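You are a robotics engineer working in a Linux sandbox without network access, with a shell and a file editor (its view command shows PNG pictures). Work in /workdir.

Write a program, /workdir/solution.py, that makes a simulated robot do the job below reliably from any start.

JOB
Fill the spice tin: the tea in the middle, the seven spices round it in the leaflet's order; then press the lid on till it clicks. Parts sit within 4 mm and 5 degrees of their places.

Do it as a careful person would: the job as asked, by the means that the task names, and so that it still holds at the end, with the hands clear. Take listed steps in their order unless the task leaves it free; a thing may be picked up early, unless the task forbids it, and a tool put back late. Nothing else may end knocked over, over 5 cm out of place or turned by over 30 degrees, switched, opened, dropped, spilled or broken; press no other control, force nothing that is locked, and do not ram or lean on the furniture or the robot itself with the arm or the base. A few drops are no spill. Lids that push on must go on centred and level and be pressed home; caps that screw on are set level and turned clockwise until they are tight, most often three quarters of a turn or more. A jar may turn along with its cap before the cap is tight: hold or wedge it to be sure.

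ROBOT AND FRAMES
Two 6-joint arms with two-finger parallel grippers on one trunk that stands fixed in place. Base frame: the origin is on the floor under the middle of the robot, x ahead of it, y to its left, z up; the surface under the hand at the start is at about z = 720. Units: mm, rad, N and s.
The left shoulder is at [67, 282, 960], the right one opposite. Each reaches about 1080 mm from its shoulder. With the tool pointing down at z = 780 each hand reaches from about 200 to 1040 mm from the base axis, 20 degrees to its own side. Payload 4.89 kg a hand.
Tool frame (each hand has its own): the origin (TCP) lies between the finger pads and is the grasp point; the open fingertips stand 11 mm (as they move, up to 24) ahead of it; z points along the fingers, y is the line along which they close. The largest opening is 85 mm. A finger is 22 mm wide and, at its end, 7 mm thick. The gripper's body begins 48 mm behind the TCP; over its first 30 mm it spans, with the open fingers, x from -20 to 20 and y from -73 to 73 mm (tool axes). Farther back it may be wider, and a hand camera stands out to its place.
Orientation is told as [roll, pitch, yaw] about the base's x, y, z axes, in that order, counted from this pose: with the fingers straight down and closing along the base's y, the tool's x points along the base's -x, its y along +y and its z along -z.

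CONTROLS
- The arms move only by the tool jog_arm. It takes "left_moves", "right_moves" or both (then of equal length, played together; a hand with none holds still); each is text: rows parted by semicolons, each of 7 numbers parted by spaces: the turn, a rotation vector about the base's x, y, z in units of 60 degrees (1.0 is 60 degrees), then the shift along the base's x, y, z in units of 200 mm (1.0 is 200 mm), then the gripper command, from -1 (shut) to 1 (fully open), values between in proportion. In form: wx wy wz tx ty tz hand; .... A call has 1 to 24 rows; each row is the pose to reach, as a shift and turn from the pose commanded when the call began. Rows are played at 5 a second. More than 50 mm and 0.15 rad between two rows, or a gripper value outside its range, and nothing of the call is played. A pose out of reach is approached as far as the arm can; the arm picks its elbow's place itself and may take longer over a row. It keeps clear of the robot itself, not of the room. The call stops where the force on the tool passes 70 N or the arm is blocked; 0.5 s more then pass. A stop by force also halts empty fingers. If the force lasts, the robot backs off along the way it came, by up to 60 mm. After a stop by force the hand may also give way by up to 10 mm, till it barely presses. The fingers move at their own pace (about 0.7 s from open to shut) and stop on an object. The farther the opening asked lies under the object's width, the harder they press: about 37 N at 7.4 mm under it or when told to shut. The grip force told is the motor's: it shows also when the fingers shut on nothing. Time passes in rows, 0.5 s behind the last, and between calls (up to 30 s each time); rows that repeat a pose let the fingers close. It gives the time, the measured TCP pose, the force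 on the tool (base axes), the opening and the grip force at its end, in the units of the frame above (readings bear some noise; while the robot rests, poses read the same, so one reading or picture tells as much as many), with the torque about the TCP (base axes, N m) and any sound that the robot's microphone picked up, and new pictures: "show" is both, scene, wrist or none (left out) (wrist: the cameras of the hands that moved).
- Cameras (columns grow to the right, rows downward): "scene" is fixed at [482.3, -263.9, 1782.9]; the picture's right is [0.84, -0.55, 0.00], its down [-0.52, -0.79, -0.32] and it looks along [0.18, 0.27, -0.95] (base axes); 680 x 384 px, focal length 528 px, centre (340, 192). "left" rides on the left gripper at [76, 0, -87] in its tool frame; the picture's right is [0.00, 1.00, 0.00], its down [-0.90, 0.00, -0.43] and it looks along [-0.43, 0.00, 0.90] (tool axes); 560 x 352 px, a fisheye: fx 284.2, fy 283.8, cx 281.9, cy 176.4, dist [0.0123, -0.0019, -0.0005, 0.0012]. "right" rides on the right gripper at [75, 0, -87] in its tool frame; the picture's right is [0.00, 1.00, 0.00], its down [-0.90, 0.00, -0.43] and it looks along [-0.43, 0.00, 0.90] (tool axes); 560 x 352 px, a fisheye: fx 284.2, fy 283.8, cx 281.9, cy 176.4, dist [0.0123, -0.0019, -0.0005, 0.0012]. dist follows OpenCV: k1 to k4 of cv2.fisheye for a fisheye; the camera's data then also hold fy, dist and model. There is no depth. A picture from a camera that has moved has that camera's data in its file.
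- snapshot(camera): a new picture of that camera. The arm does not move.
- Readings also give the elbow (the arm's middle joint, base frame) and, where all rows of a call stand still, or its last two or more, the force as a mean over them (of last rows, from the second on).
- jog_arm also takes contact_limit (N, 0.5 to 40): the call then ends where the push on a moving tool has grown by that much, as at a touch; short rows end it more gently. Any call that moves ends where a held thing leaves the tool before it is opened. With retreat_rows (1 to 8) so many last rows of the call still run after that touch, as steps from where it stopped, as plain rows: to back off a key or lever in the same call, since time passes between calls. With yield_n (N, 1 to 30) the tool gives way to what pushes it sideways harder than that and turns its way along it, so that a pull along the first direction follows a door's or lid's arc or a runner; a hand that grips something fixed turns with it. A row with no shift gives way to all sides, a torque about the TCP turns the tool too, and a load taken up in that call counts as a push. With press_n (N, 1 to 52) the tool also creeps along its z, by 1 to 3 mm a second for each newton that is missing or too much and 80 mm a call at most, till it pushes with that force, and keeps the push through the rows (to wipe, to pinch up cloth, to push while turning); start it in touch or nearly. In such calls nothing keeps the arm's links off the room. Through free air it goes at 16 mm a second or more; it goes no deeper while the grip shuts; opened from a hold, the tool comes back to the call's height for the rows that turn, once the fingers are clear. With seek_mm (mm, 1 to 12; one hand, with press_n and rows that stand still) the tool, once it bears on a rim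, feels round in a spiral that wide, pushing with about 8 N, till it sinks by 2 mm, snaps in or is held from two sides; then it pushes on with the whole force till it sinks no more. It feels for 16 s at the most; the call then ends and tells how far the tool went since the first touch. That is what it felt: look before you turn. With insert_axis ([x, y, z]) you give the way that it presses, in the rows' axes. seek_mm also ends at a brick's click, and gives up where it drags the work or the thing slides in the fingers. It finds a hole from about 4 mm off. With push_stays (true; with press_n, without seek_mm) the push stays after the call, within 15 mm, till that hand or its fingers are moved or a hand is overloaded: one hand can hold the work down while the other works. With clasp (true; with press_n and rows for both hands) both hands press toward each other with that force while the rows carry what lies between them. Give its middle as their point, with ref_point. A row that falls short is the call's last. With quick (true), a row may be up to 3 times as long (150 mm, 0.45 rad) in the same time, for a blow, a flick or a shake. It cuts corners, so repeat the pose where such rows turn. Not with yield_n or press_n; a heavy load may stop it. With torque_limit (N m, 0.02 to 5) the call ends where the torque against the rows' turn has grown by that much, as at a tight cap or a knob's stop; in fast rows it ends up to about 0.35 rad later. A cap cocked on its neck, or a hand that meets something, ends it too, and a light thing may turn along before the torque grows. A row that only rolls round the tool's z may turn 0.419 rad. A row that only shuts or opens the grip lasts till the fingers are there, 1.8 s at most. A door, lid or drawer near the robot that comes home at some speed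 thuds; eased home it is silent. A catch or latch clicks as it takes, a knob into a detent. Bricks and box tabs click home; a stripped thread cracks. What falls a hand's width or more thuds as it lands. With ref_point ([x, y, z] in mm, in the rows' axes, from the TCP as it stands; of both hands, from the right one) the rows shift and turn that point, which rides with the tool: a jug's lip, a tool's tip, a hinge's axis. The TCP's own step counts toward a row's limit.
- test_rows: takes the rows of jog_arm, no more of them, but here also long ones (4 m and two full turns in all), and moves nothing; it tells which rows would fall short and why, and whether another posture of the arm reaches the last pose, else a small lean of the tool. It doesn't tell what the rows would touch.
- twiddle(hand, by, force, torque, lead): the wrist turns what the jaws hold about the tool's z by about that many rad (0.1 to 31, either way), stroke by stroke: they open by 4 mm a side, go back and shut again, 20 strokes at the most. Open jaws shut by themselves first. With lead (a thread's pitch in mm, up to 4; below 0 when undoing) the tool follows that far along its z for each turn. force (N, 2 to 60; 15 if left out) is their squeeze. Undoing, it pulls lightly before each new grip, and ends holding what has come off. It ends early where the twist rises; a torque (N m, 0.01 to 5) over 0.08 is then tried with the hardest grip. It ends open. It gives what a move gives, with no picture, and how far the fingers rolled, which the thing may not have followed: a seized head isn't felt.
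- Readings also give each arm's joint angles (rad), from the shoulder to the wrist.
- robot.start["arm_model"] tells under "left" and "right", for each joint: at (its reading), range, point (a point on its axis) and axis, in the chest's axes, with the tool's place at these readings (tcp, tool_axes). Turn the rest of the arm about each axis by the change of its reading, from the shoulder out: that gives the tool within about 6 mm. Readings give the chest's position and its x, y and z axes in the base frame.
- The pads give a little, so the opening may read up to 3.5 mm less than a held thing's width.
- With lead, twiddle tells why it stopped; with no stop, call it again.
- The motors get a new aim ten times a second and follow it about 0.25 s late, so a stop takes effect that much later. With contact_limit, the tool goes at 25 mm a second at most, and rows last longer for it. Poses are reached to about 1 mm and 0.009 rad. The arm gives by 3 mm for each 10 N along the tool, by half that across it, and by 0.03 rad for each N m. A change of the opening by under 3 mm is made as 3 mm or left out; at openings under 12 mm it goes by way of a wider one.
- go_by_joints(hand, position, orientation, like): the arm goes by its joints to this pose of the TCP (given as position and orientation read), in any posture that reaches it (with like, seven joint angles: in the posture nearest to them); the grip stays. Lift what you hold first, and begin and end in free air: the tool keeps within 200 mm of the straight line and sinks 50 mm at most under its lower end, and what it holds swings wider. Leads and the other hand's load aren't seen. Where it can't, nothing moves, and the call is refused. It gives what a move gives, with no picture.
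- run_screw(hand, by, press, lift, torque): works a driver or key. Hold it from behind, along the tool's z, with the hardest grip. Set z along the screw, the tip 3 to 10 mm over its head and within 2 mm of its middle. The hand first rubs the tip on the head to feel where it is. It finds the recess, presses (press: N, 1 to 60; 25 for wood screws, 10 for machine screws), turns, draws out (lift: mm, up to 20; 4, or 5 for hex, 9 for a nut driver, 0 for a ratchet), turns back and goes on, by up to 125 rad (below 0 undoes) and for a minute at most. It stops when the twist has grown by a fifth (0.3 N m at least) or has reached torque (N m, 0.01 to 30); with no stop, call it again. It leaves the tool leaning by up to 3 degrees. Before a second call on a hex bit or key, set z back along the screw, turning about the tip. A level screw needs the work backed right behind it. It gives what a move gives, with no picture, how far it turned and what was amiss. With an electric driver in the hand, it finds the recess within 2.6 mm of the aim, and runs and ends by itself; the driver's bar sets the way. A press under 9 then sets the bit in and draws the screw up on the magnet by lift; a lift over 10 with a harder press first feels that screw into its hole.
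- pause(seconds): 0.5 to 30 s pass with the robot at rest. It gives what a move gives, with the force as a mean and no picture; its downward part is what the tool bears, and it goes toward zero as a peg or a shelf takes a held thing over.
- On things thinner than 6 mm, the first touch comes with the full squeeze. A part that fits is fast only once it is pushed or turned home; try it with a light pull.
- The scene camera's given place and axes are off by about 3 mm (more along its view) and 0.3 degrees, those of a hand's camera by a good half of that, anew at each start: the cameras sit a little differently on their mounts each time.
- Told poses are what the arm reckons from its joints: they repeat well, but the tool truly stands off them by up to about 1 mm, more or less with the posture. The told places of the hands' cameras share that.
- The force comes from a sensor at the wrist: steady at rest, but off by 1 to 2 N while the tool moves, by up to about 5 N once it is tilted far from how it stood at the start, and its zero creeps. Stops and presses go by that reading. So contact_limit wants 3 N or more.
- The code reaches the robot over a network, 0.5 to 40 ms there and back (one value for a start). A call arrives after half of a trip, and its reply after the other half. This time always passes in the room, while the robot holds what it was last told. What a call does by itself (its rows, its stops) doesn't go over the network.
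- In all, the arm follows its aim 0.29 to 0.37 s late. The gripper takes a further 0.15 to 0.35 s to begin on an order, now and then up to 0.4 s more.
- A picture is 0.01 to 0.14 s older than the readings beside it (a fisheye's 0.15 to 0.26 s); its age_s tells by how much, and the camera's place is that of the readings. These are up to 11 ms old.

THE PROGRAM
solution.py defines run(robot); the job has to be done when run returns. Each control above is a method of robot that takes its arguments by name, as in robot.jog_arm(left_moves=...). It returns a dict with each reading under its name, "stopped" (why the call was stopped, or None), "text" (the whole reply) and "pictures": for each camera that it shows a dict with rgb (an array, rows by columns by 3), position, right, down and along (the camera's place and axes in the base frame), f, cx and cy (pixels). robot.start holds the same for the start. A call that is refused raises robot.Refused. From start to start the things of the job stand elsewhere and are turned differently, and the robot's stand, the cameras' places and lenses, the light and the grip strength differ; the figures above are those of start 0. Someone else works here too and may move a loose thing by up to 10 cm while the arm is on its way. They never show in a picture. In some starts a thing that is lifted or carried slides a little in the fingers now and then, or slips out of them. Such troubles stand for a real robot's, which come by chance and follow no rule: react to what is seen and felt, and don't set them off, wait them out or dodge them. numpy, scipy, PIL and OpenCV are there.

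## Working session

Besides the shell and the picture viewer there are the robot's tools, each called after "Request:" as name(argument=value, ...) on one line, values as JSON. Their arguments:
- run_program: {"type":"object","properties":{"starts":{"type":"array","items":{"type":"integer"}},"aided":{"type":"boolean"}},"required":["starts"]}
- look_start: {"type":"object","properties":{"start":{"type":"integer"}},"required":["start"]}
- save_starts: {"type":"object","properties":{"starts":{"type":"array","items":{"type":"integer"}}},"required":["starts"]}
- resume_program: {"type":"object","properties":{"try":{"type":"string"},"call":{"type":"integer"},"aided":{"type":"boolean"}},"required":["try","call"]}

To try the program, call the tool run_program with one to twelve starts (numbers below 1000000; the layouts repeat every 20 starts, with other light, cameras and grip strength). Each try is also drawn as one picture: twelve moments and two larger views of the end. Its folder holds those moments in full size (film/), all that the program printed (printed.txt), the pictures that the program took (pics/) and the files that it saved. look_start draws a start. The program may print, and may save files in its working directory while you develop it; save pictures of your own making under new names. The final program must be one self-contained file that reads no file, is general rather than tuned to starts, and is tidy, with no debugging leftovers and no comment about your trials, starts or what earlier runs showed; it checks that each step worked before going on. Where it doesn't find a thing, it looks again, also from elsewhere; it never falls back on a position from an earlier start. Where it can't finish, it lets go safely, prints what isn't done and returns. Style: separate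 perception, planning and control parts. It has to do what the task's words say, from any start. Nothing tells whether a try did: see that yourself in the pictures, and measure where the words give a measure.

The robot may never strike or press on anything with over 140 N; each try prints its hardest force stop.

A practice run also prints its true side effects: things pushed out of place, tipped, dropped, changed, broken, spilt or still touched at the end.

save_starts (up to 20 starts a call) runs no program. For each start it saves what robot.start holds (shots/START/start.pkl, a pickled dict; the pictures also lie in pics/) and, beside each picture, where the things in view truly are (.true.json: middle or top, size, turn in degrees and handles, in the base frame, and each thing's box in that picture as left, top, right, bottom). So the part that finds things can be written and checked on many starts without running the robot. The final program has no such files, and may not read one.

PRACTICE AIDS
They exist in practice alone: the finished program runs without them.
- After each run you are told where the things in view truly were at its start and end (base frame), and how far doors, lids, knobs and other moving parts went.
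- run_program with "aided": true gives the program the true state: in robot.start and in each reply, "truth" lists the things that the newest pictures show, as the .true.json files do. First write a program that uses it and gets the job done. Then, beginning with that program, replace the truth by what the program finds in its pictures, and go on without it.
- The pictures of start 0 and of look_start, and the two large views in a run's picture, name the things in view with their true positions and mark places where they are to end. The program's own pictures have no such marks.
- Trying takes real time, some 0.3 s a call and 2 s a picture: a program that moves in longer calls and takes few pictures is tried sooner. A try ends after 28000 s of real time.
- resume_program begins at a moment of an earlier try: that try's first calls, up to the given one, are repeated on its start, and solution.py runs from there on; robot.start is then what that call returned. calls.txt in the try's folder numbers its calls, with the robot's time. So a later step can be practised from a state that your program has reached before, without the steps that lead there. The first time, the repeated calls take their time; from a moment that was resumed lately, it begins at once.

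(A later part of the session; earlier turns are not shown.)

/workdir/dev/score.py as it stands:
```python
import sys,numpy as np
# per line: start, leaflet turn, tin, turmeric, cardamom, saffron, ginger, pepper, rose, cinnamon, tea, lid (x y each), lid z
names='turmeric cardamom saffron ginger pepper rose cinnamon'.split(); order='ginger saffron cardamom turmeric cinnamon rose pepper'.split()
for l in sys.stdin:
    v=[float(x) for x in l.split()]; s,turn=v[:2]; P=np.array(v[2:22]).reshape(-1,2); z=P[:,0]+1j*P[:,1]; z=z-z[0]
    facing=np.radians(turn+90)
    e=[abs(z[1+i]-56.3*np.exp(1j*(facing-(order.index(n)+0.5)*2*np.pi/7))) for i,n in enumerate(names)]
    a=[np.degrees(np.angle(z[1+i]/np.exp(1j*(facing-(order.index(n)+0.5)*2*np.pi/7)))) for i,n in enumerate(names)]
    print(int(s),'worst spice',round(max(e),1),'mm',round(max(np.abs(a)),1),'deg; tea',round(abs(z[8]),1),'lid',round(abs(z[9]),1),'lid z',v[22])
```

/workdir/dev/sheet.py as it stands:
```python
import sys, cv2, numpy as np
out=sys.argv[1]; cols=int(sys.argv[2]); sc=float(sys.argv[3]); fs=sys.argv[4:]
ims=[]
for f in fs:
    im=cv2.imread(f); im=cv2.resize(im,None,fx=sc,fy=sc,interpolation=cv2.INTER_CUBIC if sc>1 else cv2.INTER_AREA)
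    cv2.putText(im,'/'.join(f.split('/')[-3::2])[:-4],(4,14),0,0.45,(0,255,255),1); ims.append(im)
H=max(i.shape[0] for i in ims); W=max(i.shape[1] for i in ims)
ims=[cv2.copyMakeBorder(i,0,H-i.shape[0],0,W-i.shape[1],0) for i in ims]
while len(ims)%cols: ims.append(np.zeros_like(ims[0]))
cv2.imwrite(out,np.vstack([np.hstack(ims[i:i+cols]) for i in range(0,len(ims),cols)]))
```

View /workdir/runs/032_start100/film.png

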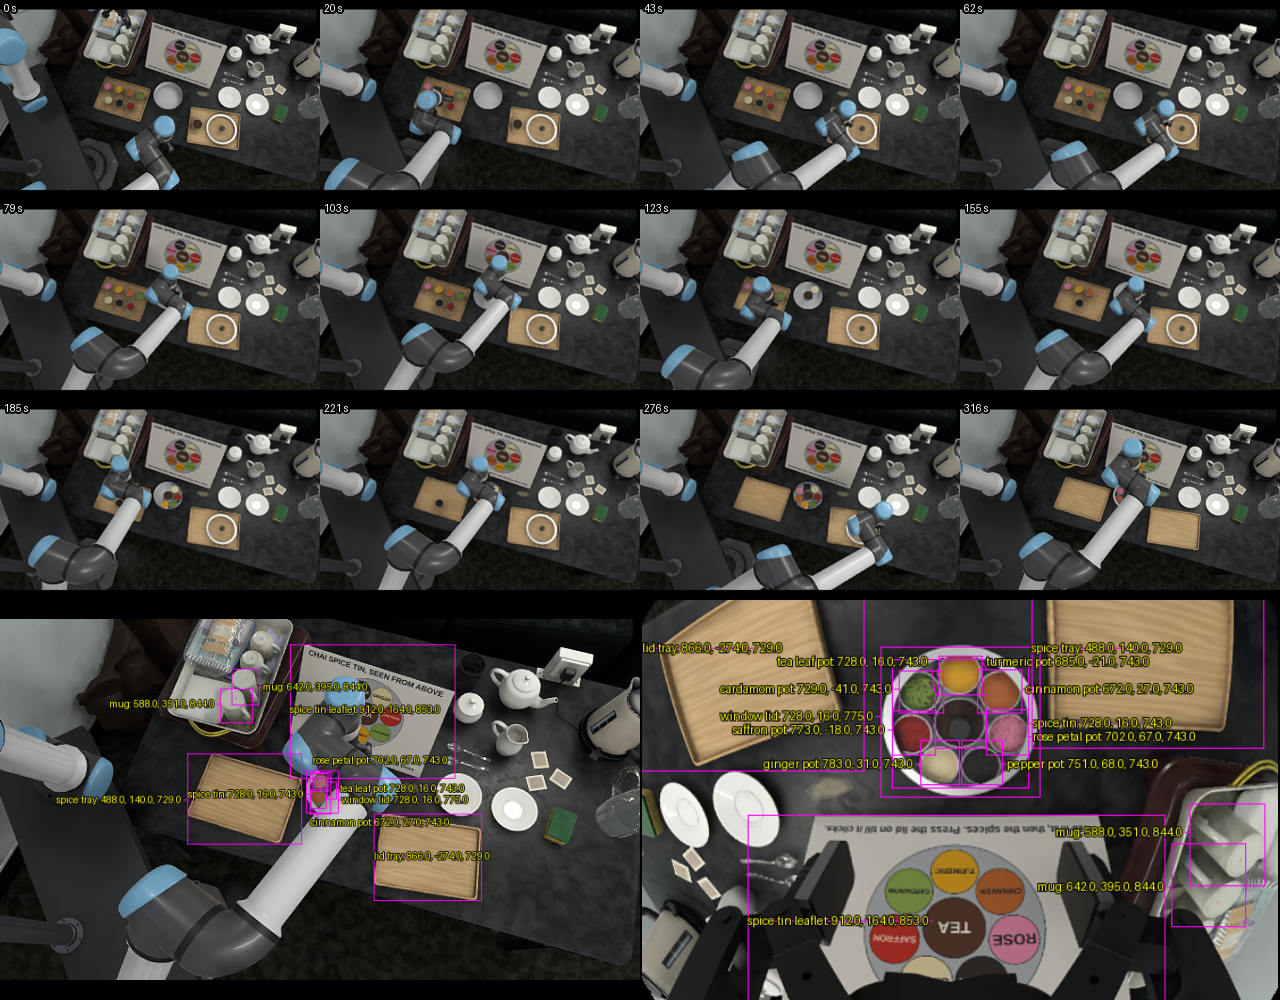

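Request:
run_program(starts=[110,111,112,113,114,115,116,117,118,119])

```text
start 110: the program ran to its end; ended at 279 s after 137 calls; force stops 0; side effects: none; picture: runs/033_start110/film.png
truly, at the start (base frame, mm): spice tin middle [814.0, -10.0, 743.0], turned 33.0 degrees; turmeric pot middle [592.0, 223.0, 745.0], turned -47.0 degrees; cardamom pot middle [685.0, 124.0, 745.0], turned 3.0 degrees; saffron pot middle [603.0, 94.0, 745.0], turned 53.0 degrees; ginger pot middle [510.0, 193.0, 745.0], turned 103.0 degrees; pepper pot middle [557.0, 144.0, 745.0], turned 153.0 degrees; rose petal pot middle [545.0, 273.0, 745.0], turned -157.0 degrees; cinnamon pot middle [638.0, 173.0, 745.0], turned -107.0 degrees; tea leaf pot middle [908.0, -180.0, 745.0], turned -55.0 degrees; window lid middle [1008.0, -280.0, 744.0], turned -45.0 degrees; mug middle [694.0, 386.0, 844.0], turned -69.0 degrees; paper napkin middle [620.0, 477.0, 812.0], its own corners [[524.0, 476.0, 837.0], [618.0, 378.0, 834.0], [724.0, 484.0, 808.0], [627.0, 580.0, 808.0]], 100% lying open; paper napkin middle [619.0, 477.0, 810.0], its own corners [[523.0, 476.0, 835.0], [617.0, 379.0, 832.0], [723.0, 485.0, 807.0], [627.0, 581.0, 807.0]], 98% lying open; paper napkin middle [620.0, 477.0, 809.0], its own corners [[523.0, 476.0, 833.0], [617.0, 378.0, 831.0], [724.0, 485.0, 806.0], [627.0, 581.0, 806.0]], 100% lying open; paper napkin middle [619.0, 477.0, 808.0], its own corners [[523.0, 476.0, 832.0], [617.0, 378.0, 829.0], [723.0, 485.0, 805.0], [627.0, 581.0, 805.0]], 97% lying open; mug middle [748.0, 430.0, 844.0], turned -83.0 degrees
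truly, at the end (base frame, mm): spice tin middle [814.0, -10.0, 743.0], turned 33.0 degrees; turmeric pot middle [775.0, -50.0, 743.0], turned -52.0 degrees; cardamom pot middle [820.0, -66.0, 743.0], turned 46.0 degrees; saffron pot middle [862.0, -40.0, 743.0], turned -15.0 degrees; ginger pot middle [868.0, 9.0, 743.0], turned 79.0 degrees; pepper pot middle [833.0, 43.0, 743.0], turned 168.0 degrees; rose petal pot middle [784.0, 39.0, 743.0], turned -91.0 degrees; cinnamon pot middle [757.0, -3.0, 743.0], turned -153.0 degrees; tea leaf pot middle [814.0, -10.0, 743.0], turned -55.0 degrees; window lid middle [814.0, -10.0, 775.0], turned -19.0 degrees; spice tin leaflet middle [990.0, 184.0, 853.0], turned -45.0 degrees; spice tray middle [586.0, 171.0, 729.0], turned -47.0 degrees; lid tray middle [979.0, -251.0, 729.0], turned -45.0 degrees
the leaflet's order, clockwise: ginger, saffron, cardamom, turmeric, cinnamon, rose, pepper
the tea is in
the ginger is in
the saffron is in
the cardamom is in
the turmeric is not where it was; looking for it
the turmeric is in
the cinnamon is in
the rose is in
the pepper is in
done: the tin is filled and its lid has clicked home

start 111: the program ran to its end; ended at 353 s after 167 calls; force stops 0; side effects: none; picture: runs/033_start111/film.png
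truly, at the start (base frame, mm): spice tin middle [840.0, 32.0, 743.0], turned -24.0 degrees; turmeric pot middle [583.0, 239.0, 745.0], turned -45.0 degrees; cardamom pot middle [679.0, 143.0, 745.0], turned 5.0 degrees; saffron pot middle [599.0, 111.0, 745.0], turned 55.0 degrees; ginger pot middle [503.0, 207.0, 745.0], turned 105.0 degrees; pepper pot middle [551.0, 159.0, 745.0], turned 155.0 degrees; rose petal pot middle [535.0, 288.0, 745.0], turned -155.0 degrees; cinnamon pot middle [631.0, 191.0, 745.0], turned -105.0 degrees; tea leaf pot middle [931.0, -129.0, 745.0], turned -52.0 degrees; window lid middle [1037.0, -224.0, 744.0], turned -42.0 degrees; mug middle [729.0, 422.0, 844.0], turned -69.0 degrees; spice tray middle [579.0, 187.0, 729.0], turned -45.0 degrees; paper napkin middle [655.0, 512.0, 812.0], its own corners [[559.0, 511.0, 837.0], [653.0, 414.0, 834.0], [759.0, 520.0, 808.0], [663.0, 616.0, 808.0]], 100% lying open; paper napkin middle [655.0, 513.0, 810.0], its own corners [[558.0, 512.0, 835.0], [653.0, 414.0, 832.0], [758.0, 520.0, 807.0], [662.0, 616.0, 807.0]], 98% lying open; paper napkin middle [655.0, 512.0, 809.0], its own corners [[558.0, 511.0, 833.0], [653.0, 413.0, 831.0], [759.0, 520.0, 806.0], [663.0, 616.0, 806.0]], 100% lying open; mug middle [783.0, 465.0, 844.0], turned -83.0 degrees
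truly, at the end (base frame, mm): spice tin middle [840.0, 32.0, 743.0], turned -23.0 degrees; turmeric pot middle [798.0, -6.0, 743.0], turned -44.0 degrees; cardamom pot middle [843.0, -25.0, 743.0], turned 96.0 degrees; saffron pot middle [886.0, 0.0, 743.0], turned -13.0 degrees; ginger pot middle [894.0, 49.0, 743.0], turned 121.0 degrees; pepper pot middle [861.0, 84.0, 743.0], turned 159.0 degrees; rose petal pot middle [812.0, 82.0, 743.0], turned -77.0 degrees; cinnamon pot middle [784.0, 41.0, 743.0], turned -151.0 degrees; tea leaf pot middle [840.0, 32.0, 743.0], turned -36.0 degrees; window lid middle [840.0, 32.0, 775.0], turned -27.0 degrees; spice tin leaflet middle [1021.0, 201.0, 853.0], turned -48.0 degrees; spice tray middle [579.0, 187.0, 729.0], turned -45.0 degrees; lid tray middle [1006.0, -196.0, 729.0], turned -42.0 degrees
the leaflet's order, clockwise: ginger, saffron, cardamom, turmeric, cinnamon, rose, pepper
the tea is not where it was; looking for it
the tea is in
setback: the arm was stopped (stopped in row 4 (right hand): the held thing left the tool)
the ginger is in
the saffron is in
setback: the arm was stopped (stopped in row 6 (right hand): the held thing left the tool)
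the cardamom is in
the turmeric is in
the cinnamon is in
the rose is in
the pepper is in
done: the tin is filled and its lid has clicked home

start 112: the program ran to its end; ended at 266 s after 134 calls; force stops 0; side effects: none; picture: runs/033_start112/film.png
truly, at the start (base frame, mm): spice tin middle [752.0, -121.0, 743.0], turned -49.0 degrees; turmeric pot middle [563.0, 116.0, 745.0], turned -50.0 degrees; cardamom pot middle [651.0, 13.0, 745.0], turned 0.0 degrees; saffron pot middle [568.0, -13.0, 745.0], turned 50.0 degrees; ginger pot middle [480.0, 90.0, 745.0], turned 100.0 degrees; pepper pot middle [524.0, 38.0, 745.0], turned 150.0 degrees; rose petal pot middle [519.0, 168.0, 745.0], turned -160.0 degrees; cinnamon pot middle [607.0, 64.0, 745.0], turned -110.0 degrees; tea leaf pot middle [834.0, -264.0, 745.0], turned -51.0 degrees; window lid middle [941.0, -357.0, 744.0], turned -41.0 degrees; mug middle [659.0, 280.0, 844.0], turned -69.0 degrees; mug middle [712.0, 324.0, 844.0], turned -83.0 degrees; paper napkin middle [585.0, 371.0, 812.0], its own corners [[488.0, 370.0, 837.0], [582.0, 272.0, 834.0], [688.0, 378.0, 808.0], [592.0, 474.0, 808.0]], 100% lying open; paper napkin middle [584.0, 371.0, 810.0], its own corners [[488.0, 370.0, 835.0], [582.0, 272.0, 832.0], [688.0, 379.0, 807.0], [591.0, 475.0, 807.0]], 98% lying open; paper napkin middle [584.0, 371.0, 809.0], its own corners [[488.0, 370.0, 833.0], [582.0, 272.0, 831.0], [688.0, 378.0, 806.0], [592.0, 475.0, 806.0]], 100% lying open; paper napkin middle [584.0, 371.0, 808.0], its own corners [[487.0, 370.0, 832.0], [582.0, 272.0, 829.0], [688.0, 379.0, 805.0], [591.0, 475.0, 805.0]], 97% lying open
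truly, at the end (base frame, mm): spice tin middle [753.0, -121.0, 743.0], turned -49.0 degrees; turmeric pot middle [708.0, -156.0, 743.0], turned -49.0 degrees; cardamom pot middle [752.0, -178.0, 743.0], turned 45.0 degrees; saffron pot middle [797.0, -157.0, 743.0], turned -22.0 degrees; ginger pot middle [808.0, -108.0, 743.0], turned 76.0 degrees; pepper pot middle [777.0, -70.0, 743.0], turned 166.0 degrees; rose petal pot middle [729.0, -69.0, 743.0], turned -95.0 degrees; cinnamon pot middle [698.0, -109.0, 743.0], turned -158.0 degrees; tea leaf pot middle [753.0, -121.0, 743.0], turned -51.0 degrees; window lid middle [752.0, -121.0, 776.0], turned -41.0 degrees; spice tin leaflet middle [952.0, 62.0, 853.0], turned -51.0 degrees; lid tray middle [909.0, -329.0, 729.0], turned -41.0 degrees; spice tray middle [555.0, 64.0, 729.0], turned -50.0 degrees
the leaflet's order, clockwise: ginger, saffron, cardamom, turmeric, cinnamon, rose, pepper
the tea is in
the ginger is in
the saffron is in
the cardamom is in
the turmeric is in
the cinnamon is in
the rose is in
the pepper is in
done: the tin is filled and its lid has clicked home

start 113: the program ran to its end; ended at 286 s after 143 calls; force stops 0; side effects: none; picture: runs/033_start113/film.png
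truly, at the start (base frame, mm): spice tin middle [753.0, 14.0, 743.0], turned -66.0 degrees; turmeric pot middle [544.0, 275.0, 745.0], turned -47.0 degrees; cardamom pot middle [637.0, 175.0, 745.0], turned 3.0 degrees; saffron pot middle [555.0, 146.0, 745.0], turned 53.0 degrees; ginger pot middle [463.0, 245.0, 745.0], turned 103.0 degrees; pepper pot middle [509.0, 195.0, 745.0], turned 153.0 degrees; rose petal pot middle [498.0, 324.0, 745.0], turned -157.0 degrees; cinnamon pot middle [591.0, 225.0, 745.0], turned -107.0 degrees; tea leaf pot middle [889.0, -138.0, 745.0], turned -60.0 degrees; window lid middle [980.0, -247.0, 744.0], turned -50.0 degrees; mug middle [659.0, 422.0, 844.0], turned -69.0 degrees; mug middle [712.0, 465.0, 844.0], turned -83.0 degrees; paper napkin middle [585.0, 512.0, 812.0], its own corners [[488.0, 511.0, 837.0], [582.0, 414.0, 834.0], [688.0, 520.0, 808.0], [592.0, 616.0, 808.0]], 100% lying open; paper napkin middle [584.0, 513.0, 810.0], its own corners [[488.0, 512.0, 835.0], [582.0, 414.0, 832.0], [688.0, 520.0, 807.0], [591.0, 616.0, 807.0]], 98% lying open; paper napkin middle [584.0, 512.0, 809.0], its own corners [[488.0, 511.0, 833.0], [582.0, 413.0, 831.0], [688.0, 520.0, 806.0], [592.0, 616.0, 806.0]], 100% lying open; paper napkin middle [584.0, 512.0, 808.0], its own corners [[487.0, 511.0, 832.0], [582.0, 414.0, 829.0], [688.0, 521.0, 805.0], [591.0, 616.0, 805.0]], 97% lying open
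truly, at the end (base frame, mm): spice tin middle [753.0, 14.0, 743.0], turned -67.0 degrees; turmeric pot middle [709.0, -22.0, 743.0], turned -46.0 degrees; cardamom pot middle [754.0, -44.0, 743.0], turned 43.0 degrees; saffron pot middle [798.0, -21.0, 743.0], turned -20.0 degrees; ginger pot middle [809.0, 27.0, 743.0], turned 78.0 degrees; pepper pot middle [778.0, 66.0, 743.0], turned 172.0 degrees; rose petal pot middle [728.0, 64.0, 743.0], turned -86.0 degrees; cinnamon pot middle [699.0, 25.0, 743.0], turned -159.0 degrees; tea leaf pot middle [753.0, 13.0, 743.0], turned -60.0 degrees; window lid middle [753.0, 14.0, 776.0], turned -37.0 degrees; spice tin leaflet middle [985.0, 237.0, 853.0], turned -50.0 degrees; spice tray middle [538.0, 223.0, 729.0], turned -47.0 degrees; lid tray middle [953.0, -215.0, 729.0], turned -50.0 degrees
the leaflet's order, clockwise: ginger, saffron, cardamom, turmeric, cinnamon, rose, pepper
the tea is in
the ginger is in
the saffron is in
the cardamom is in
the turmeric is in
the cinnamon is in
the rose is in
setback: the arm was stopped (stopped in row 4 (right hand): the held thing left the tool)
the pepper is in
done: the tin is filled and its lid has clicked home

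start 114: the program ran to its end; ended at 281 s after 135 calls; force stops 0; side effects: none; picture: runs/033_start114/film.png
truly, at the start (base frame, mm): spice tin middle [858.0, -21.0, 743.0], turned -45.0 degrees; turmeric pot middle [597.0, 212.0, 745.0], turned -58.0 degrees; cardamom pot middle [669.0, 96.0, 745.0], turned -8.0 degrees; saffron pot middle [583.0, 83.0, 745.0], turned 42.0 degrees; ginger pot middle [511.0, 199.0, 745.0], turned 92.0 degrees; pepper pot middle [547.0, 141.0, 745.0], turned 142.0 degrees; rose petal pot middle [561.0, 269.0, 745.0], turned -168.0 degrees; cinnamon pot middle [633.0, 154.0, 745.0], turned -118.0 degrees; tea leaf pot middle [931.0, -190.0, 745.0], turned -62.0 degrees; window lid middle [1020.0, -301.0, 744.0], turned -52.0 degrees; mug middle [694.0, 386.0, 844.0], turned -69.0 degrees; spice tray middle [581.0, 162.0, 729.0], turned -58.0 degrees; paper napkin middle [620.0, 477.0, 812.0], its own corners [[524.0, 476.0, 837.0], [618.0, 378.0, 834.0], [724.0, 484.0, 808.0], [627.0, 580.0, 808.0]], 100% lying open; paper napkin middle [619.0, 477.0, 810.0], its own corners [[523.0, 476.0, 835.0], [617.0, 379.0, 832.0], [723.0, 485.0, 807.0], [627.0, 581.0, 807.0]], 98% lying open; paper napkin middle [620.0, 477.0, 809.0], its own corners [[523.0, 476.0, 833.0], [617.0, 378.0, 831.0], [724.0, 485.0, 806.0], [627.0, 581.0, 806.0]], 100% lying open; mug middle [748.0, 430.0, 844.0], turned -83.0 degrees
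truly, at the end (base frame, mm): spice tin middle [859.0, -21.0, 743.0], turned -45.0 degrees; turmeric pot middle [818.0, -61.0, 743.0], turned -54.0 degrees; cardamom pot middle [865.0, -77.0, 743.0], turned 32.0 degrees; saffron pot middle [906.0, -50.0, 743.0], turned -30.0 degrees; ginger pot middle [913.0, -1.0, 743.0], turned 72.0 degrees; pepper pot middle [877.0, 32.0, 743.0], turned 166.0 degrees; rose petal pot middle [828.0, 27.0, 743.0], turned -97.0 degrees; cinnamon pot middle [802.0, -14.0, 743.0], turned -164.0 degrees; tea leaf pot middle [858.0, -21.0, 743.0], turned -62.0 degrees; window lid middle [859.0, -21.0, 776.0], turned -31.0 degrees; spice tin leaflet middle [992.0, 173.0, 853.0], turned -44.0 degrees; lid tray middle [994.0, -268.0, 729.0], turned -52.0 degrees; spice tray middle [581.0, 162.0, 729.0], turned -58.0 degrees
the leaflet's order, clockwise: ginger, saffron, cardamom, turmeric, cinnamon, rose, pepper
the tea is in
the ginger is in
the saffron is in
the cardamom is in
the turmeric is in
the cinnamon is in
the rose is in
the pepper is in
done: the tin is filled and its lid has clicked home

start 115: the program ran to its end; ended at 268 s after 134 calls; force stops 0; side effects: none; picture: runs/033_start115/film.png
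truly, at the start (base frame, mm): spice tin middle [768.0, 30.0, 743.0], turned -44.0 degrees; turmeric pot middle [532.0, 255.0, 745.0], turned -36.0 degrees; cardamom pot middle [642.0, 174.0, 745.0], turned 14.0 degrees; saffron pot middle [567.0, 130.0, 745.0], turned 64.0 degrees; ginger pot middle [457.0, 210.0, 745.0], turned 114.0 degrees; pepper pot middle [512.0, 170.0, 745.0], turned 164.0 degrees; rose petal pot middle [477.0, 295.0, 745.0], turned -146.0 degrees; cinnamon pot middle [587.0, 214.0, 745.0], turned -96.0 degrees; tea leaf pot middle [874.0, -123.0, 745.0], turned -58.0 degrees; window lid middle [969.0, -228.0, 744.0], turned -48.0 degrees; mug middle [659.0, 422.0, 844.0], turned -69.0 degrees; mug middle [712.0, 465.0, 844.0], turned -83.0 degrees; paper napkin middle [585.0, 512.0, 812.0], its own corners [[488.0, 511.0, 837.0], [582.0, 414.0, 834.0], [688.0, 520.0, 808.0], [592.0, 616.0, 808.0]], 100% lying open; paper napkin middle [584.0, 513.0, 810.0], its own corners [[488.0, 512.0, 835.0], [582.0, 414.0, 832.0], [688.0, 520.0, 807.0], [591.0, 616.0, 807.0]], 98% lying open; paper napkin middle [584.0, 512.0, 809.0], its own corners [[488.0, 511.0, 833.0], [582.0, 413.0, 831.0], [688.0, 520.0, 806.0], [592.0, 616.0, 806.0]], 100% lying open; paper napkin middle [584.0, 512.0, 808.0], its own corners [[487.0, 511.0, 832.0], [582.0, 414.0, 829.0], [688.0, 521.0, 805.0], [591.0, 616.0, 805.0]], 97% lying open
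truly, at the end (base frame, mm): spice tin middle [768.0, 30.0, 743.0], turned -44.0 degrees; turmeric pot middle [727.0, -10.0, 743.0], turned -36.0 degrees; cardamom pot middle [774.0, -27.0, 743.0], turned 63.0 degrees; saffron pot middle [816.0, -1.0, 743.0], turned -6.0 degrees; ginger pot middle [822.0, 48.0, 743.0], turned 89.0 degrees; pepper pot middle [786.0, 83.0, 743.0], turned 177.0 degrees; rose petal pot middle [738.0, 78.0, 743.0], turned -74.0 degrees; cinnamon pot middle [711.0, 36.0, 743.0], turned -135.0 degrees; tea leaf pot middle [768.0, 29.0, 743.0], turned -58.0 degrees; window lid middle [768.0, 30.0, 775.0], turned -48.0 degrees; spice tin leaflet middle [954.0, 219.0, 853.0], turned -45.0 degrees; lid tray middle [941.0, -197.0, 729.0], turned -48.0 degrees; spice tray middle [536.0, 202.0, 729.0], turned -36.0 degrees
the leaflet's order, clockwise: ginger, saffron, cardamom, turmeric, cinnamon, rose, pepper
the tea is in
the ginger is in
the saffron is in
the cardamom is in
the turmeric is in
the cinnamon is in
the rose is in
the pepper is in
done: the tin is filled and its lid has clicked home

start 116: the program ran to its end; ended at 284 s after 143 calls; force stops 0; side effects: none; picture: runs/033_start116/film.png
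truly, at the start (base frame, mm): spice tin middle [651.0, -6.0, 743.0], turned -38.0 degrees; turmeric pot middle [410.0, 183.0, 745.0], turned -42.0 degrees; cardamom pot middle [511.0, 92.0, 745.0], turned 8.0 degrees; saffron pot middle [432.0, 55.0, 745.0], turned 58.0 degrees; ginger pot middle [331.0, 146.0, 745.0], turned 108.0 degrees; pepper pot middle [381.0, 101.0, 745.0], turned 158.0 degrees; rose petal pot middle [359.0, 228.0, 745.0], turned -152.0 degrees; cinnamon pot middle [460.0, 137.0, 745.0], turned -102.0 degrees; tea leaf pot middle [714.0, -180.0, 745.0], turned -54.0 degrees; window lid middle [816.0, -279.0, 744.0], turned -44.0 degrees; mug middle [571.0, 395.0, 844.0], turned -83.0 degrees; tea cup middle [630.0, 462.0, 836.0], turned -52.0 degrees; mug middle [517.0, 351.0, 844.0], turned -69.0 degrees; tea cup middle [688.0, 510.0, 836.0], turned -47.0 degrees; serving tray middle [566.0, 495.0, 820.0], turned -45.0 degrees; low stool middle [577.0, 514.0, 760.0], turned -52.0 degrees
truly, at the end (base frame, mm): spice tin middle [652.0, -6.0, 743.0], turned -38.0 degrees; turmeric pot middle [611.0, -46.0, 743.0], turned -41.0 degrees; cardamom pot middle [658.0, -63.0, 743.0], turned 53.0 degrees; saffron pot middle [700.0, -36.0, 743.0], turned -15.0 degrees; ginger pot middle [705.0, 13.0, 743.0], turned 83.0 degrees; pepper pot middle [670.0, 48.0, 743.0], turned -179.0 degrees; rose petal pot middle [622.0, 42.0, 743.0], turned -82.0 degrees; cinnamon pot middle [596.0, 1.0, 743.0], turned -154.0 degrees; tea leaf pot middle [652.0, -6.0, 743.0], turned -54.0 degrees; window lid middle [651.0, -6.0, 776.0], turned -43.0 degrees; spice tin leaflet middle [813.0, 148.0, 853.0], turned -45.0 degrees; lid tray middle [786.0, -249.0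, 729.0], turned -44.0 degrees; spice tray middle [408.0, 130.0, 729.0], turned -42.0 degrees; peanut packet middle [594.0, 609.0, 848.0], turned -46.0 degrees; mug middle [517.0, 351.0, 844.0], turned -69.0 degrees; mixture packet middle [539.0, 568.0, 828.0], turned -137.0 degrees
the leaflet's order, clockwise: ginger, saffron, cardamom, turmeric, cinnamon, rose, pepper
setback: the arm was stopped (stopped in row 4 (right hand): the held thing left the tool)
the tea is in
the ginger is in
the saffron is in
the cardamom is in
the turmeric is in
the cinnamon is in
the rose is in
the pepper is in
done: the tin is filled and its lid has clicked home

start 117: the program ran to its end; ended at 272 s after 135 calls; force stops 0; side effects: none; picture: runs/033_start117/film.png
truly, at the start (base frame, mm): spice tin middle [742.0, 19.0, 743.0], turned 28.0 degrees; turmeric pot middle [545.0, 266.0, 745.0], turned -39.0 degrees; cardamom pot middle [650.0, 181.0, 745.0], turned 11.0 degrees; saffron pot middle [573.0, 140.0, 745.0], turned 61.0 degrees; ginger pot middle [468.0, 226.0, 745.0], turned 111.0 degrees; pepper pot middle [521.0, 183.0, 745.0], turned 161.0 degrees; rose petal pot middle [492.0, 309.0, 745.0], turned -149.0 degrees; cinnamon pot middle [597.0, 224.0, 745.0], turned -99.0 degrees; tea leaf pot middle [835.0, -133.0, 745.0], turned -54.0 degrees; window lid middle [936.0, -233.0, 744.0], turned -44.0 degrees; mug middle [659.0, 422.0, 844.0], turned -69.0 degrees; mug middle [712.0, 466.0, 844.0], turned -83.0 degrees; paper napkin middle [584.0, 512.0, 812.0], its own corners [[488.0, 512.0, 837.0], [582.0, 414.0, 834.0], [688.0, 520.0, 808.0], [592.0, 616.0, 808.0]], 100% lying open; paper napkin middle [584.0, 513.0, 810.0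], its own corners [[487.0, 512.0, 835.0], [582.0, 414.0, 832.0], [688.0, 521.0, 807.0], [591.0, 617.0, 807.0]], 98% lying open; paper napkin middle [584.0, 513.0, 808.0], its own corners [[487.0, 511.0, 832.0], [581.0, 414.0, 829.0], [687.0, 521.0, 805.0], [591.0, 617.0, 805.0]], 97% lying open; tea cup middle [771.0, 533.0, 836.0], turned -52.0 degrees
truly, at the end (base frame, mm): spice tin middle [742.0, 19.0, 743.0], turned 28.0 degrees; turmeric pot middle [702.0, -20.0, 743.0], turned -36.0 degrees; cardamom pot middle [748.0, -38.0, 743.0], turned 58.0 degrees; saffron pot middle [790.0, -12.0, 743.0], turned -10.0 degrees; ginger pot middle [796.0, 36.0, 743.0], turned 86.0 degrees; pepper pot middle [762.0, 72.0, 743.0], turned -179.0 degrees; rose petal pot middle [714.0, 67.0, 743.0], turned -74.0 degrees; cinnamon pot middle [686.0, 26.0, 743.0], turned -144.0 degrees; tea leaf pot middle [742.0, 19.0, 743.0], turned -54.0 degrees; window lid middle [742.0, 19.0, 775.0], turned -44.0 degrees; lid tray middle [906.0, -203.0, 729.0], turned -44.0 degrees; spice tray middle [546.0, 214.0, 729.0], turned -39.0 degrees; spice tin leaflet middle [1002.0, 262.0, 853.0], turned -46.0 degrees
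the leaflet's order, clockwise: ginger, saffron, cardamom, turmeric, cinnamon, rose, pepper
the tea is in
the ginger is in
the saffron is in
the cardamom is in
the turmeric is in
the cinnamon is in
the rose is in
the pepper is in
done: the tin is filled and its lid has clicked home

start 118: the program ran to its end; ended at 275 s after 134 calls; force stops 0; side effects: none; picture: runs/033_start118/film.png
truly, at the start (base frame, mm): spice tin middle [795.0, -26.0, 743.0], turned -60.0 degrees; turmeric pot middle [573.0, 222.0, 745.0], turned -42.0 degrees; cardamom pot middle [673.0, 131.0, 745.0], turned 8.0 degrees; saffron pot middle [594.0, 95.0, 745.0], turned 58.0 degrees; ginger pot middle [494.0, 186.0, 745.0], turned 108.0 degrees; pepper pot middle [544.0, 140.0, 745.0], turned 158.0 degrees; rose petal pot middle [522.0, 268.0, 745.0], turned -152.0 degrees; cinnamon pot middle [623.0, 177.0, 745.0], turned -102.0 degrees; tea leaf pot middle [906.0, -195.0, 745.0], turned -55.0 degrees; window lid middle [1006.0, -296.0, 744.0], turned -45.0 degrees; mug middle [694.0, 386.0, 844.0], turned -69.0 degrees; mug middle [748.0, 430.0, 844.0], turned -83.0 degrees; paper napkin middle [620.0, 477.0, 812.0], its own corners [[524.0, 476.0, 837.0], [618.0, 378.0, 834.0], [724.0, 484.0, 808.0], [627.0, 580.0, 808.0]], 100% lying open; paper napkin middle [619.0, 477.0, 810.0], its own corners [[523.0, 476.0, 835.0], [617.0, 379.0, 832.0], [723.0, 485.0, 807.0], [627.0, 581.0, 807.0]], 98% lying open; paper napkin middle [620.0, 477.0, 809.0], its own corners [[523.0, 476.0, 833.0], [617.0, 378.0, 831.0], [724.0, 485.0, 806.0], [627.0, 581.0, 806.0]], 100% lying open; paper napkin middle [619.0, 477.0, 808.0], its own corners [[523.0, 476.0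, 832.0], [617.0, 378.0, 829.0], [723.0, 485.0, 805.0], [627.0, 581.0, 805.0]], 97% lying open
truly, at the end (base frame, mm): spice tin middle [795.0, -25.0, 743.0], turned -60.0 degrees; turmeric pot middle [757.0, -68.0, 743.0], turned -43.0 degrees; cardamom pot middle [806.0, -81.0, 743.0], turned 49.0 degrees; saffron pot middle [846.0, -52.0, 743.0], turned -12.0 degrees; ginger pot middle [847.0, -2.0, 743.0], turned 83.0 degrees; pepper pot middle [810.0, 29.0, 743.0], turned 173.0 degrees; rose petal pot middle [761.0, 20.0, 743.0], turned -86.0 degrees; cinnamon pot middle [739.0, -23.0, 743.0], turned -149.0 degrees; tea leaf pot middle [795.0, -26.0, 743.0], turned -55.0 degrees; window lid middle [795.0, -26.0, 776.0], turned -30.0 degrees; spice tin leaflet middle [994.0, 175.0, 853.0], turned -40.0 degrees; spice tray middle [571.0, 170.0, 729.0], turned -42.0 degrees; lid tray middle [976.0, -266.0, 729.0], turned -45.0 degrees
the leaflet's order, clockwise: ginger, saffron, cardamom, turmeric, cinnamon, rose, pepper
the tea is in
the ginger is in
the saffron is in
the cardamom is in
the turmeric is in
the cinnamon is in
the rose is in
the pepper is in
done: the tin is filled and its lid has clicked home

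start 119: the program ran to its end; ended at 278 s after 136 calls; force stops 0; side effects: none; picture: runs/033_start119/film.png
truly, at the start (base frame, mm): spice tin middle [819.0, -71.0, 743.0], turned -38.0 degrees; turmeric pot middle [632.0, 179.0, 745.0], turned -50.0 degrees; cardamom pot middle [719.0, 75.0, 745.0], turned 0.0 degrees; saffron pot middle [636.0, 49.0, 745.0], turned 50.0 degrees; ginger pot middle [549.0, 154.0, 745.0], turned 100.0 degrees; pepper pot middle [593.0, 102.0, 745.0], turned 150.0 degrees; rose petal pot middle [588.0, 231.0, 745.0], turned -160.0 degrees; cinnamon pot middle [676.0, 127.0, 745.0], turned -110.0 degrees; tea leaf pot middle [939.0, -214.0, 745.0], turned -59.0 degrees; window lid middle [1032.0, -322.0, 744.0], turned -49.0 degrees; mug middle [729.0, 351.0, 844.0], turned -69.0 degrees; paper napkin middle [655.0, 441.0, 812.0], its own corners [[559.0, 441.0, 837.0], [653.0, 343.0, 834.0], [759.0, 449.0, 808.0], [663.0, 545.0, 808.0]], 100% lying open; paper napkin middle [655.0, 442.0, 810.0], its own corners [[558.0, 441.0, 835.0], [653.0, 343.0, 832.0], [758.0, 450.0, 807.0], [662.0, 546.0, 807.0]], 98% lying open; paper napkin middle [655.0, 441.0, 809.0], its own corners [[558.0, 440.0, 833.0], [653.0, 343.0, 831.0], [759.0, 449.0, 806.0], [663.0, 545.0, 806.0]], 100% lying open; paper napkin middle [655.0, 442.0, 808.0], its own corners [[558.0, 440.0, 832.0], [652.0, 343.0, 829.0], [758.0, 450.0, 805.0], [662.0, 546.0, 805.0]], 97% lying open; mug middle [783.0, 395.0, 844.0], turned -83.0 degrees
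truly, at the end (base frame, mm): spice tin middle [819.0, -71.0, 743.0], turned -38.0 degrees; turmeric pot middle [780.0, -112.0, 743.0], turned -55.0 degrees; cardamom pot middle [826.0, -127.0, 743.0], turned 46.0 degrees; saffron pot middle [868.0, -100.0, 743.0], turned -16.0 degrees; ginger pot middle [874.0, -52.0, 743.0], turned 75.0 degrees; pepper pot middle [838.0, -17.0, 743.0], turned 164.0 degrees; rose petal pot middle [789.0, -23.0, 743.0], turned -92.0 degrees; cinnamon pot middle [762.0, -65.0, 743.0], turned -151.0 degrees; tea leaf pot middle [820.0, -72.0, 743.0], turned -59.0 degrees; window lid middle [819.0, -71.0, 776.0], turned -24.0 degrees; spice tin leaflet middle [1018.0, 131.0, 853.0], turned -44.0 degrees; spice tray middle [623.0, 127.0, 729.0], turned -50.0 degrees; lid tray middle [1005.0, -290.0, 729.0], turned -49.0 degrees
the leaflet's order, clockwise: ginger, saffron, cardamom, turmeric, cinnamon, rose, pepper
the tea is in
the ginger is in
the saffron is in
the cardamom is in
the turmeric is not where it was; looking for it
the turmeric is in
the cinnamon is in
the rose is in
the pepper is in
done: the tin is filled and its lid has clicked home
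```

```bash
cd /workdir; python3 dev/score.py <<'E'
110 -45 814 -10 775 -50 820 -66 862 -40 868 9 833 43 784 39 757 -3 814 -10 814 -10 775
111 -48 840 32 798 -6 843 -25 886 0 894 49 861 84 812 82 784 41 840 32 840 32 775
112 -51 753 -121 708 -156 752 -178 797 -157 808 -108 777 -70 729 -69 698 -109 753 -121 752 -121 776
113 -50 753 14 709 -22 754 -44 798 -21 809 27 778 66 728 64 699 25 753 13 753 14 776
114 -44 859 -21 818 -61 865 -77 906 -50 913 -1 877 32 828 27 802 -14 858 -21 859 -21 776
115 -45 768 30 727 -10 774 -27 816 -1 822 48 786 83 738 78 711 36 768 29 768 30 775
116 -45 652 -6 611 -46 658 -63 700 -36 705 13 670 48 622 42 596 1 652 -6 651 -6 776
117 -46 742 19 702 -20 748 -38 790 -12 796 36 762 72 714 67 686 26 742 19 742 19 775
118 -40 795 -25 757 -68 806 -81 846 -52 847 -2 810 29 761 20 739 -23 795 -26 795 -26 776
119 -44 819 -71 780 -112 826 -127 868 -100 874 -52 838 -17 789 -23 762 -65 820 -72 819 -71 776
E
md5sum solution.py runs/032_start100/solution.py runs/033_start119/solution.py; grep -c "left the tool" runs/03[23]_start*/printed.txt | grep -v ":0"; grep -c "not where it was" runs/03[23]_start*/printed.txt | grep -v ":0"; grep -l "askew\|sliding\|nudging\|met something" runs/03[23]_start*/printed.txt; grep -n "#" solution.py | grep -v "=====\|# ----" | cut -c1-110; python3 dev/sheet.py /tmp/s.png 5 0.45 $(for s in 110 111 112 113 114 115 116 117 118 119; do ls runs/033_start$s/pics/*_right.png | tail -1; done)
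```

```text
110 worst spice 1.3 mm 0.7 deg; tea 0.0 lid 0.0 lid z 775.0
111 worst spice 1.2 mm 1.2 deg; tea 0.0 lid 0.0 lid z 775.0
112 worst spice 1.7 mm 1.4 deg; tea 0.0 lid 1.0 lid z 776.0
113 worst spice 2.0 mm 1.4 deg; tea 1.0 lid 0.0 lid z 776.0
114 worst spice 2.0 mm 1.7 deg; tea 1.0 lid 0.0 lid z 776.0
115 worst spice 1.2 mm 0.9 deg; tea 1.0 lid 0.0 lid z 775.0
116 worst spice 1.2 mm 0.9 deg; tea 0.0 lid 1.0 lid z 776.0
117 worst spice 1.2 mm 0.9 deg; tea 0.0 lid 0.0 lid z 775.0
118 worst spice 1.8 mm 1.5 deg; tea 1.0 lid 1.0 lid z 776.0
119 worst spice 2.3 mm 1.2 deg; tea 1.4 lid 0.0 lid z 776.0
1755af48a9bec96a2781cef4a49c6ced  solution.py
1755af48a9bec96a2781cef4a49c6ced  runs/032_start100/solution.py
1755af48a9bec96a2781cef4a49c6ced  runs/033_start119/solution.py
runs/032_start100/printed.txt:2
runs/033_start111/printed.txt:2
runs/033_start113/printed.txt:1
runs/033_start116/printed.txt:1
runs/032_start100/printed.txt:1
runs/032_start106/printed.txt:1
runs/033_start110/printed.txt:1
runs/033_start111/printed.txt:1
runs/033_start119/printed.txt:1
19:# The parts and the gripper
29:    edges: tuple   # (radius, how it looks going outward: "ridge", "rise" or "fall")
30:    top: float     # usual height of that face above the table
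31:    height: float  # of that face above the part's foot
32:    radius: float  # of the part's outside
57:KNOB_MIDDLE = 17.5   # above the lid's face
59:LID_OVER_RIM = 3.0   # the shut lid's face above the tin's rim
62:# Cross-sections of a finger and its linkage: (distance from its end, thickness, width).
108:# Perception
171:        # Each body is a list of cross-sections: (z, inner y, outer y, half of the x width).
200:    support: float = 0.0        # share of the outline in sight that was found
201:    seen: float = 0.0           # share of the whole outline that was found
202:    rays: np.ndarray = None     # to the outline's points, in the camera's axes
203:    radii: np.ndarray = None    # of the edges that those points lie on
721:# Planning
728:SPICE_DEPTH = 13.0   # how far the fingers reach down a pot's wall
730:APPROACH_PLAYS = ((18.0, 4.0), (11.0, 2.0), (6.0, 0.5))  # (in the opening, round the fingers)
732:LEAN_COST = 40.0     # in mm of sinking that a radian of lean is worth
733:REACH_MARGIN = 12.0  # kept in hand for a part that slides in the fingers
734:CARRY_GAP = 16.0     # between a carried part's foot and the tin's rim
736:RESCUE_HEIGHT = 130.0  # of the TCP over the table
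737:SELF_RIGHTING = 0.75   # the greatest tilt from which a pot falls back on its foot
771:    offset: np.ndarray  # the centre of its face, in the tool's frame
772:    lean: float         # the tool's lean at which it is upright
994:            if np.sin(lean) * np.cos(swing) < -0.2:  # the wrist would lean toward the leaflet
1085:# Control
1208:# The job
1211:HIGH = 310.0        # over the table: clear of all that stands on it
1213:LOOK_HEIGHT = 95.0  # of the TCP over the part that is looked at
1232:        self.ring_turn = 0.0   # of the ring of spices from the leaflet's, as with a moved tin
1233:        self.parts = {}        # where each part was last seen
1234:        self.homes = {}        # where the parts stood when first taken
1235:        self.astray = set()    # the parts that fell, or may not be standing
1240:        self.resting_pose = None  # where the held part can be put down again
```

View /tmp/s.png

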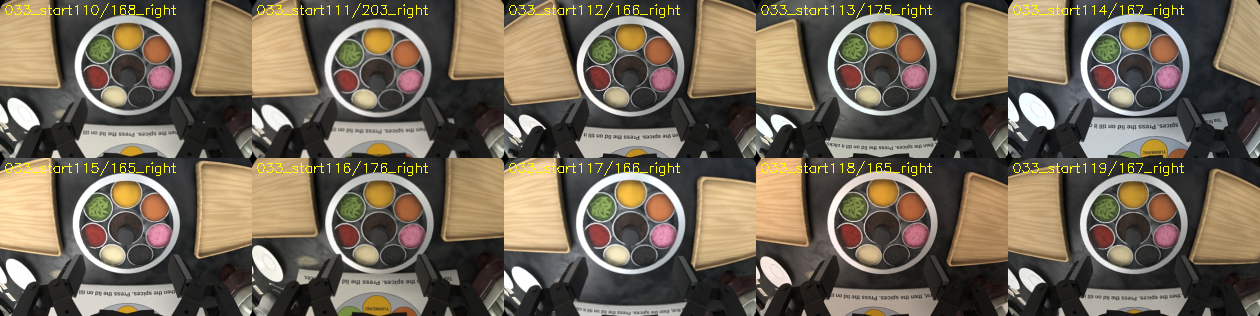

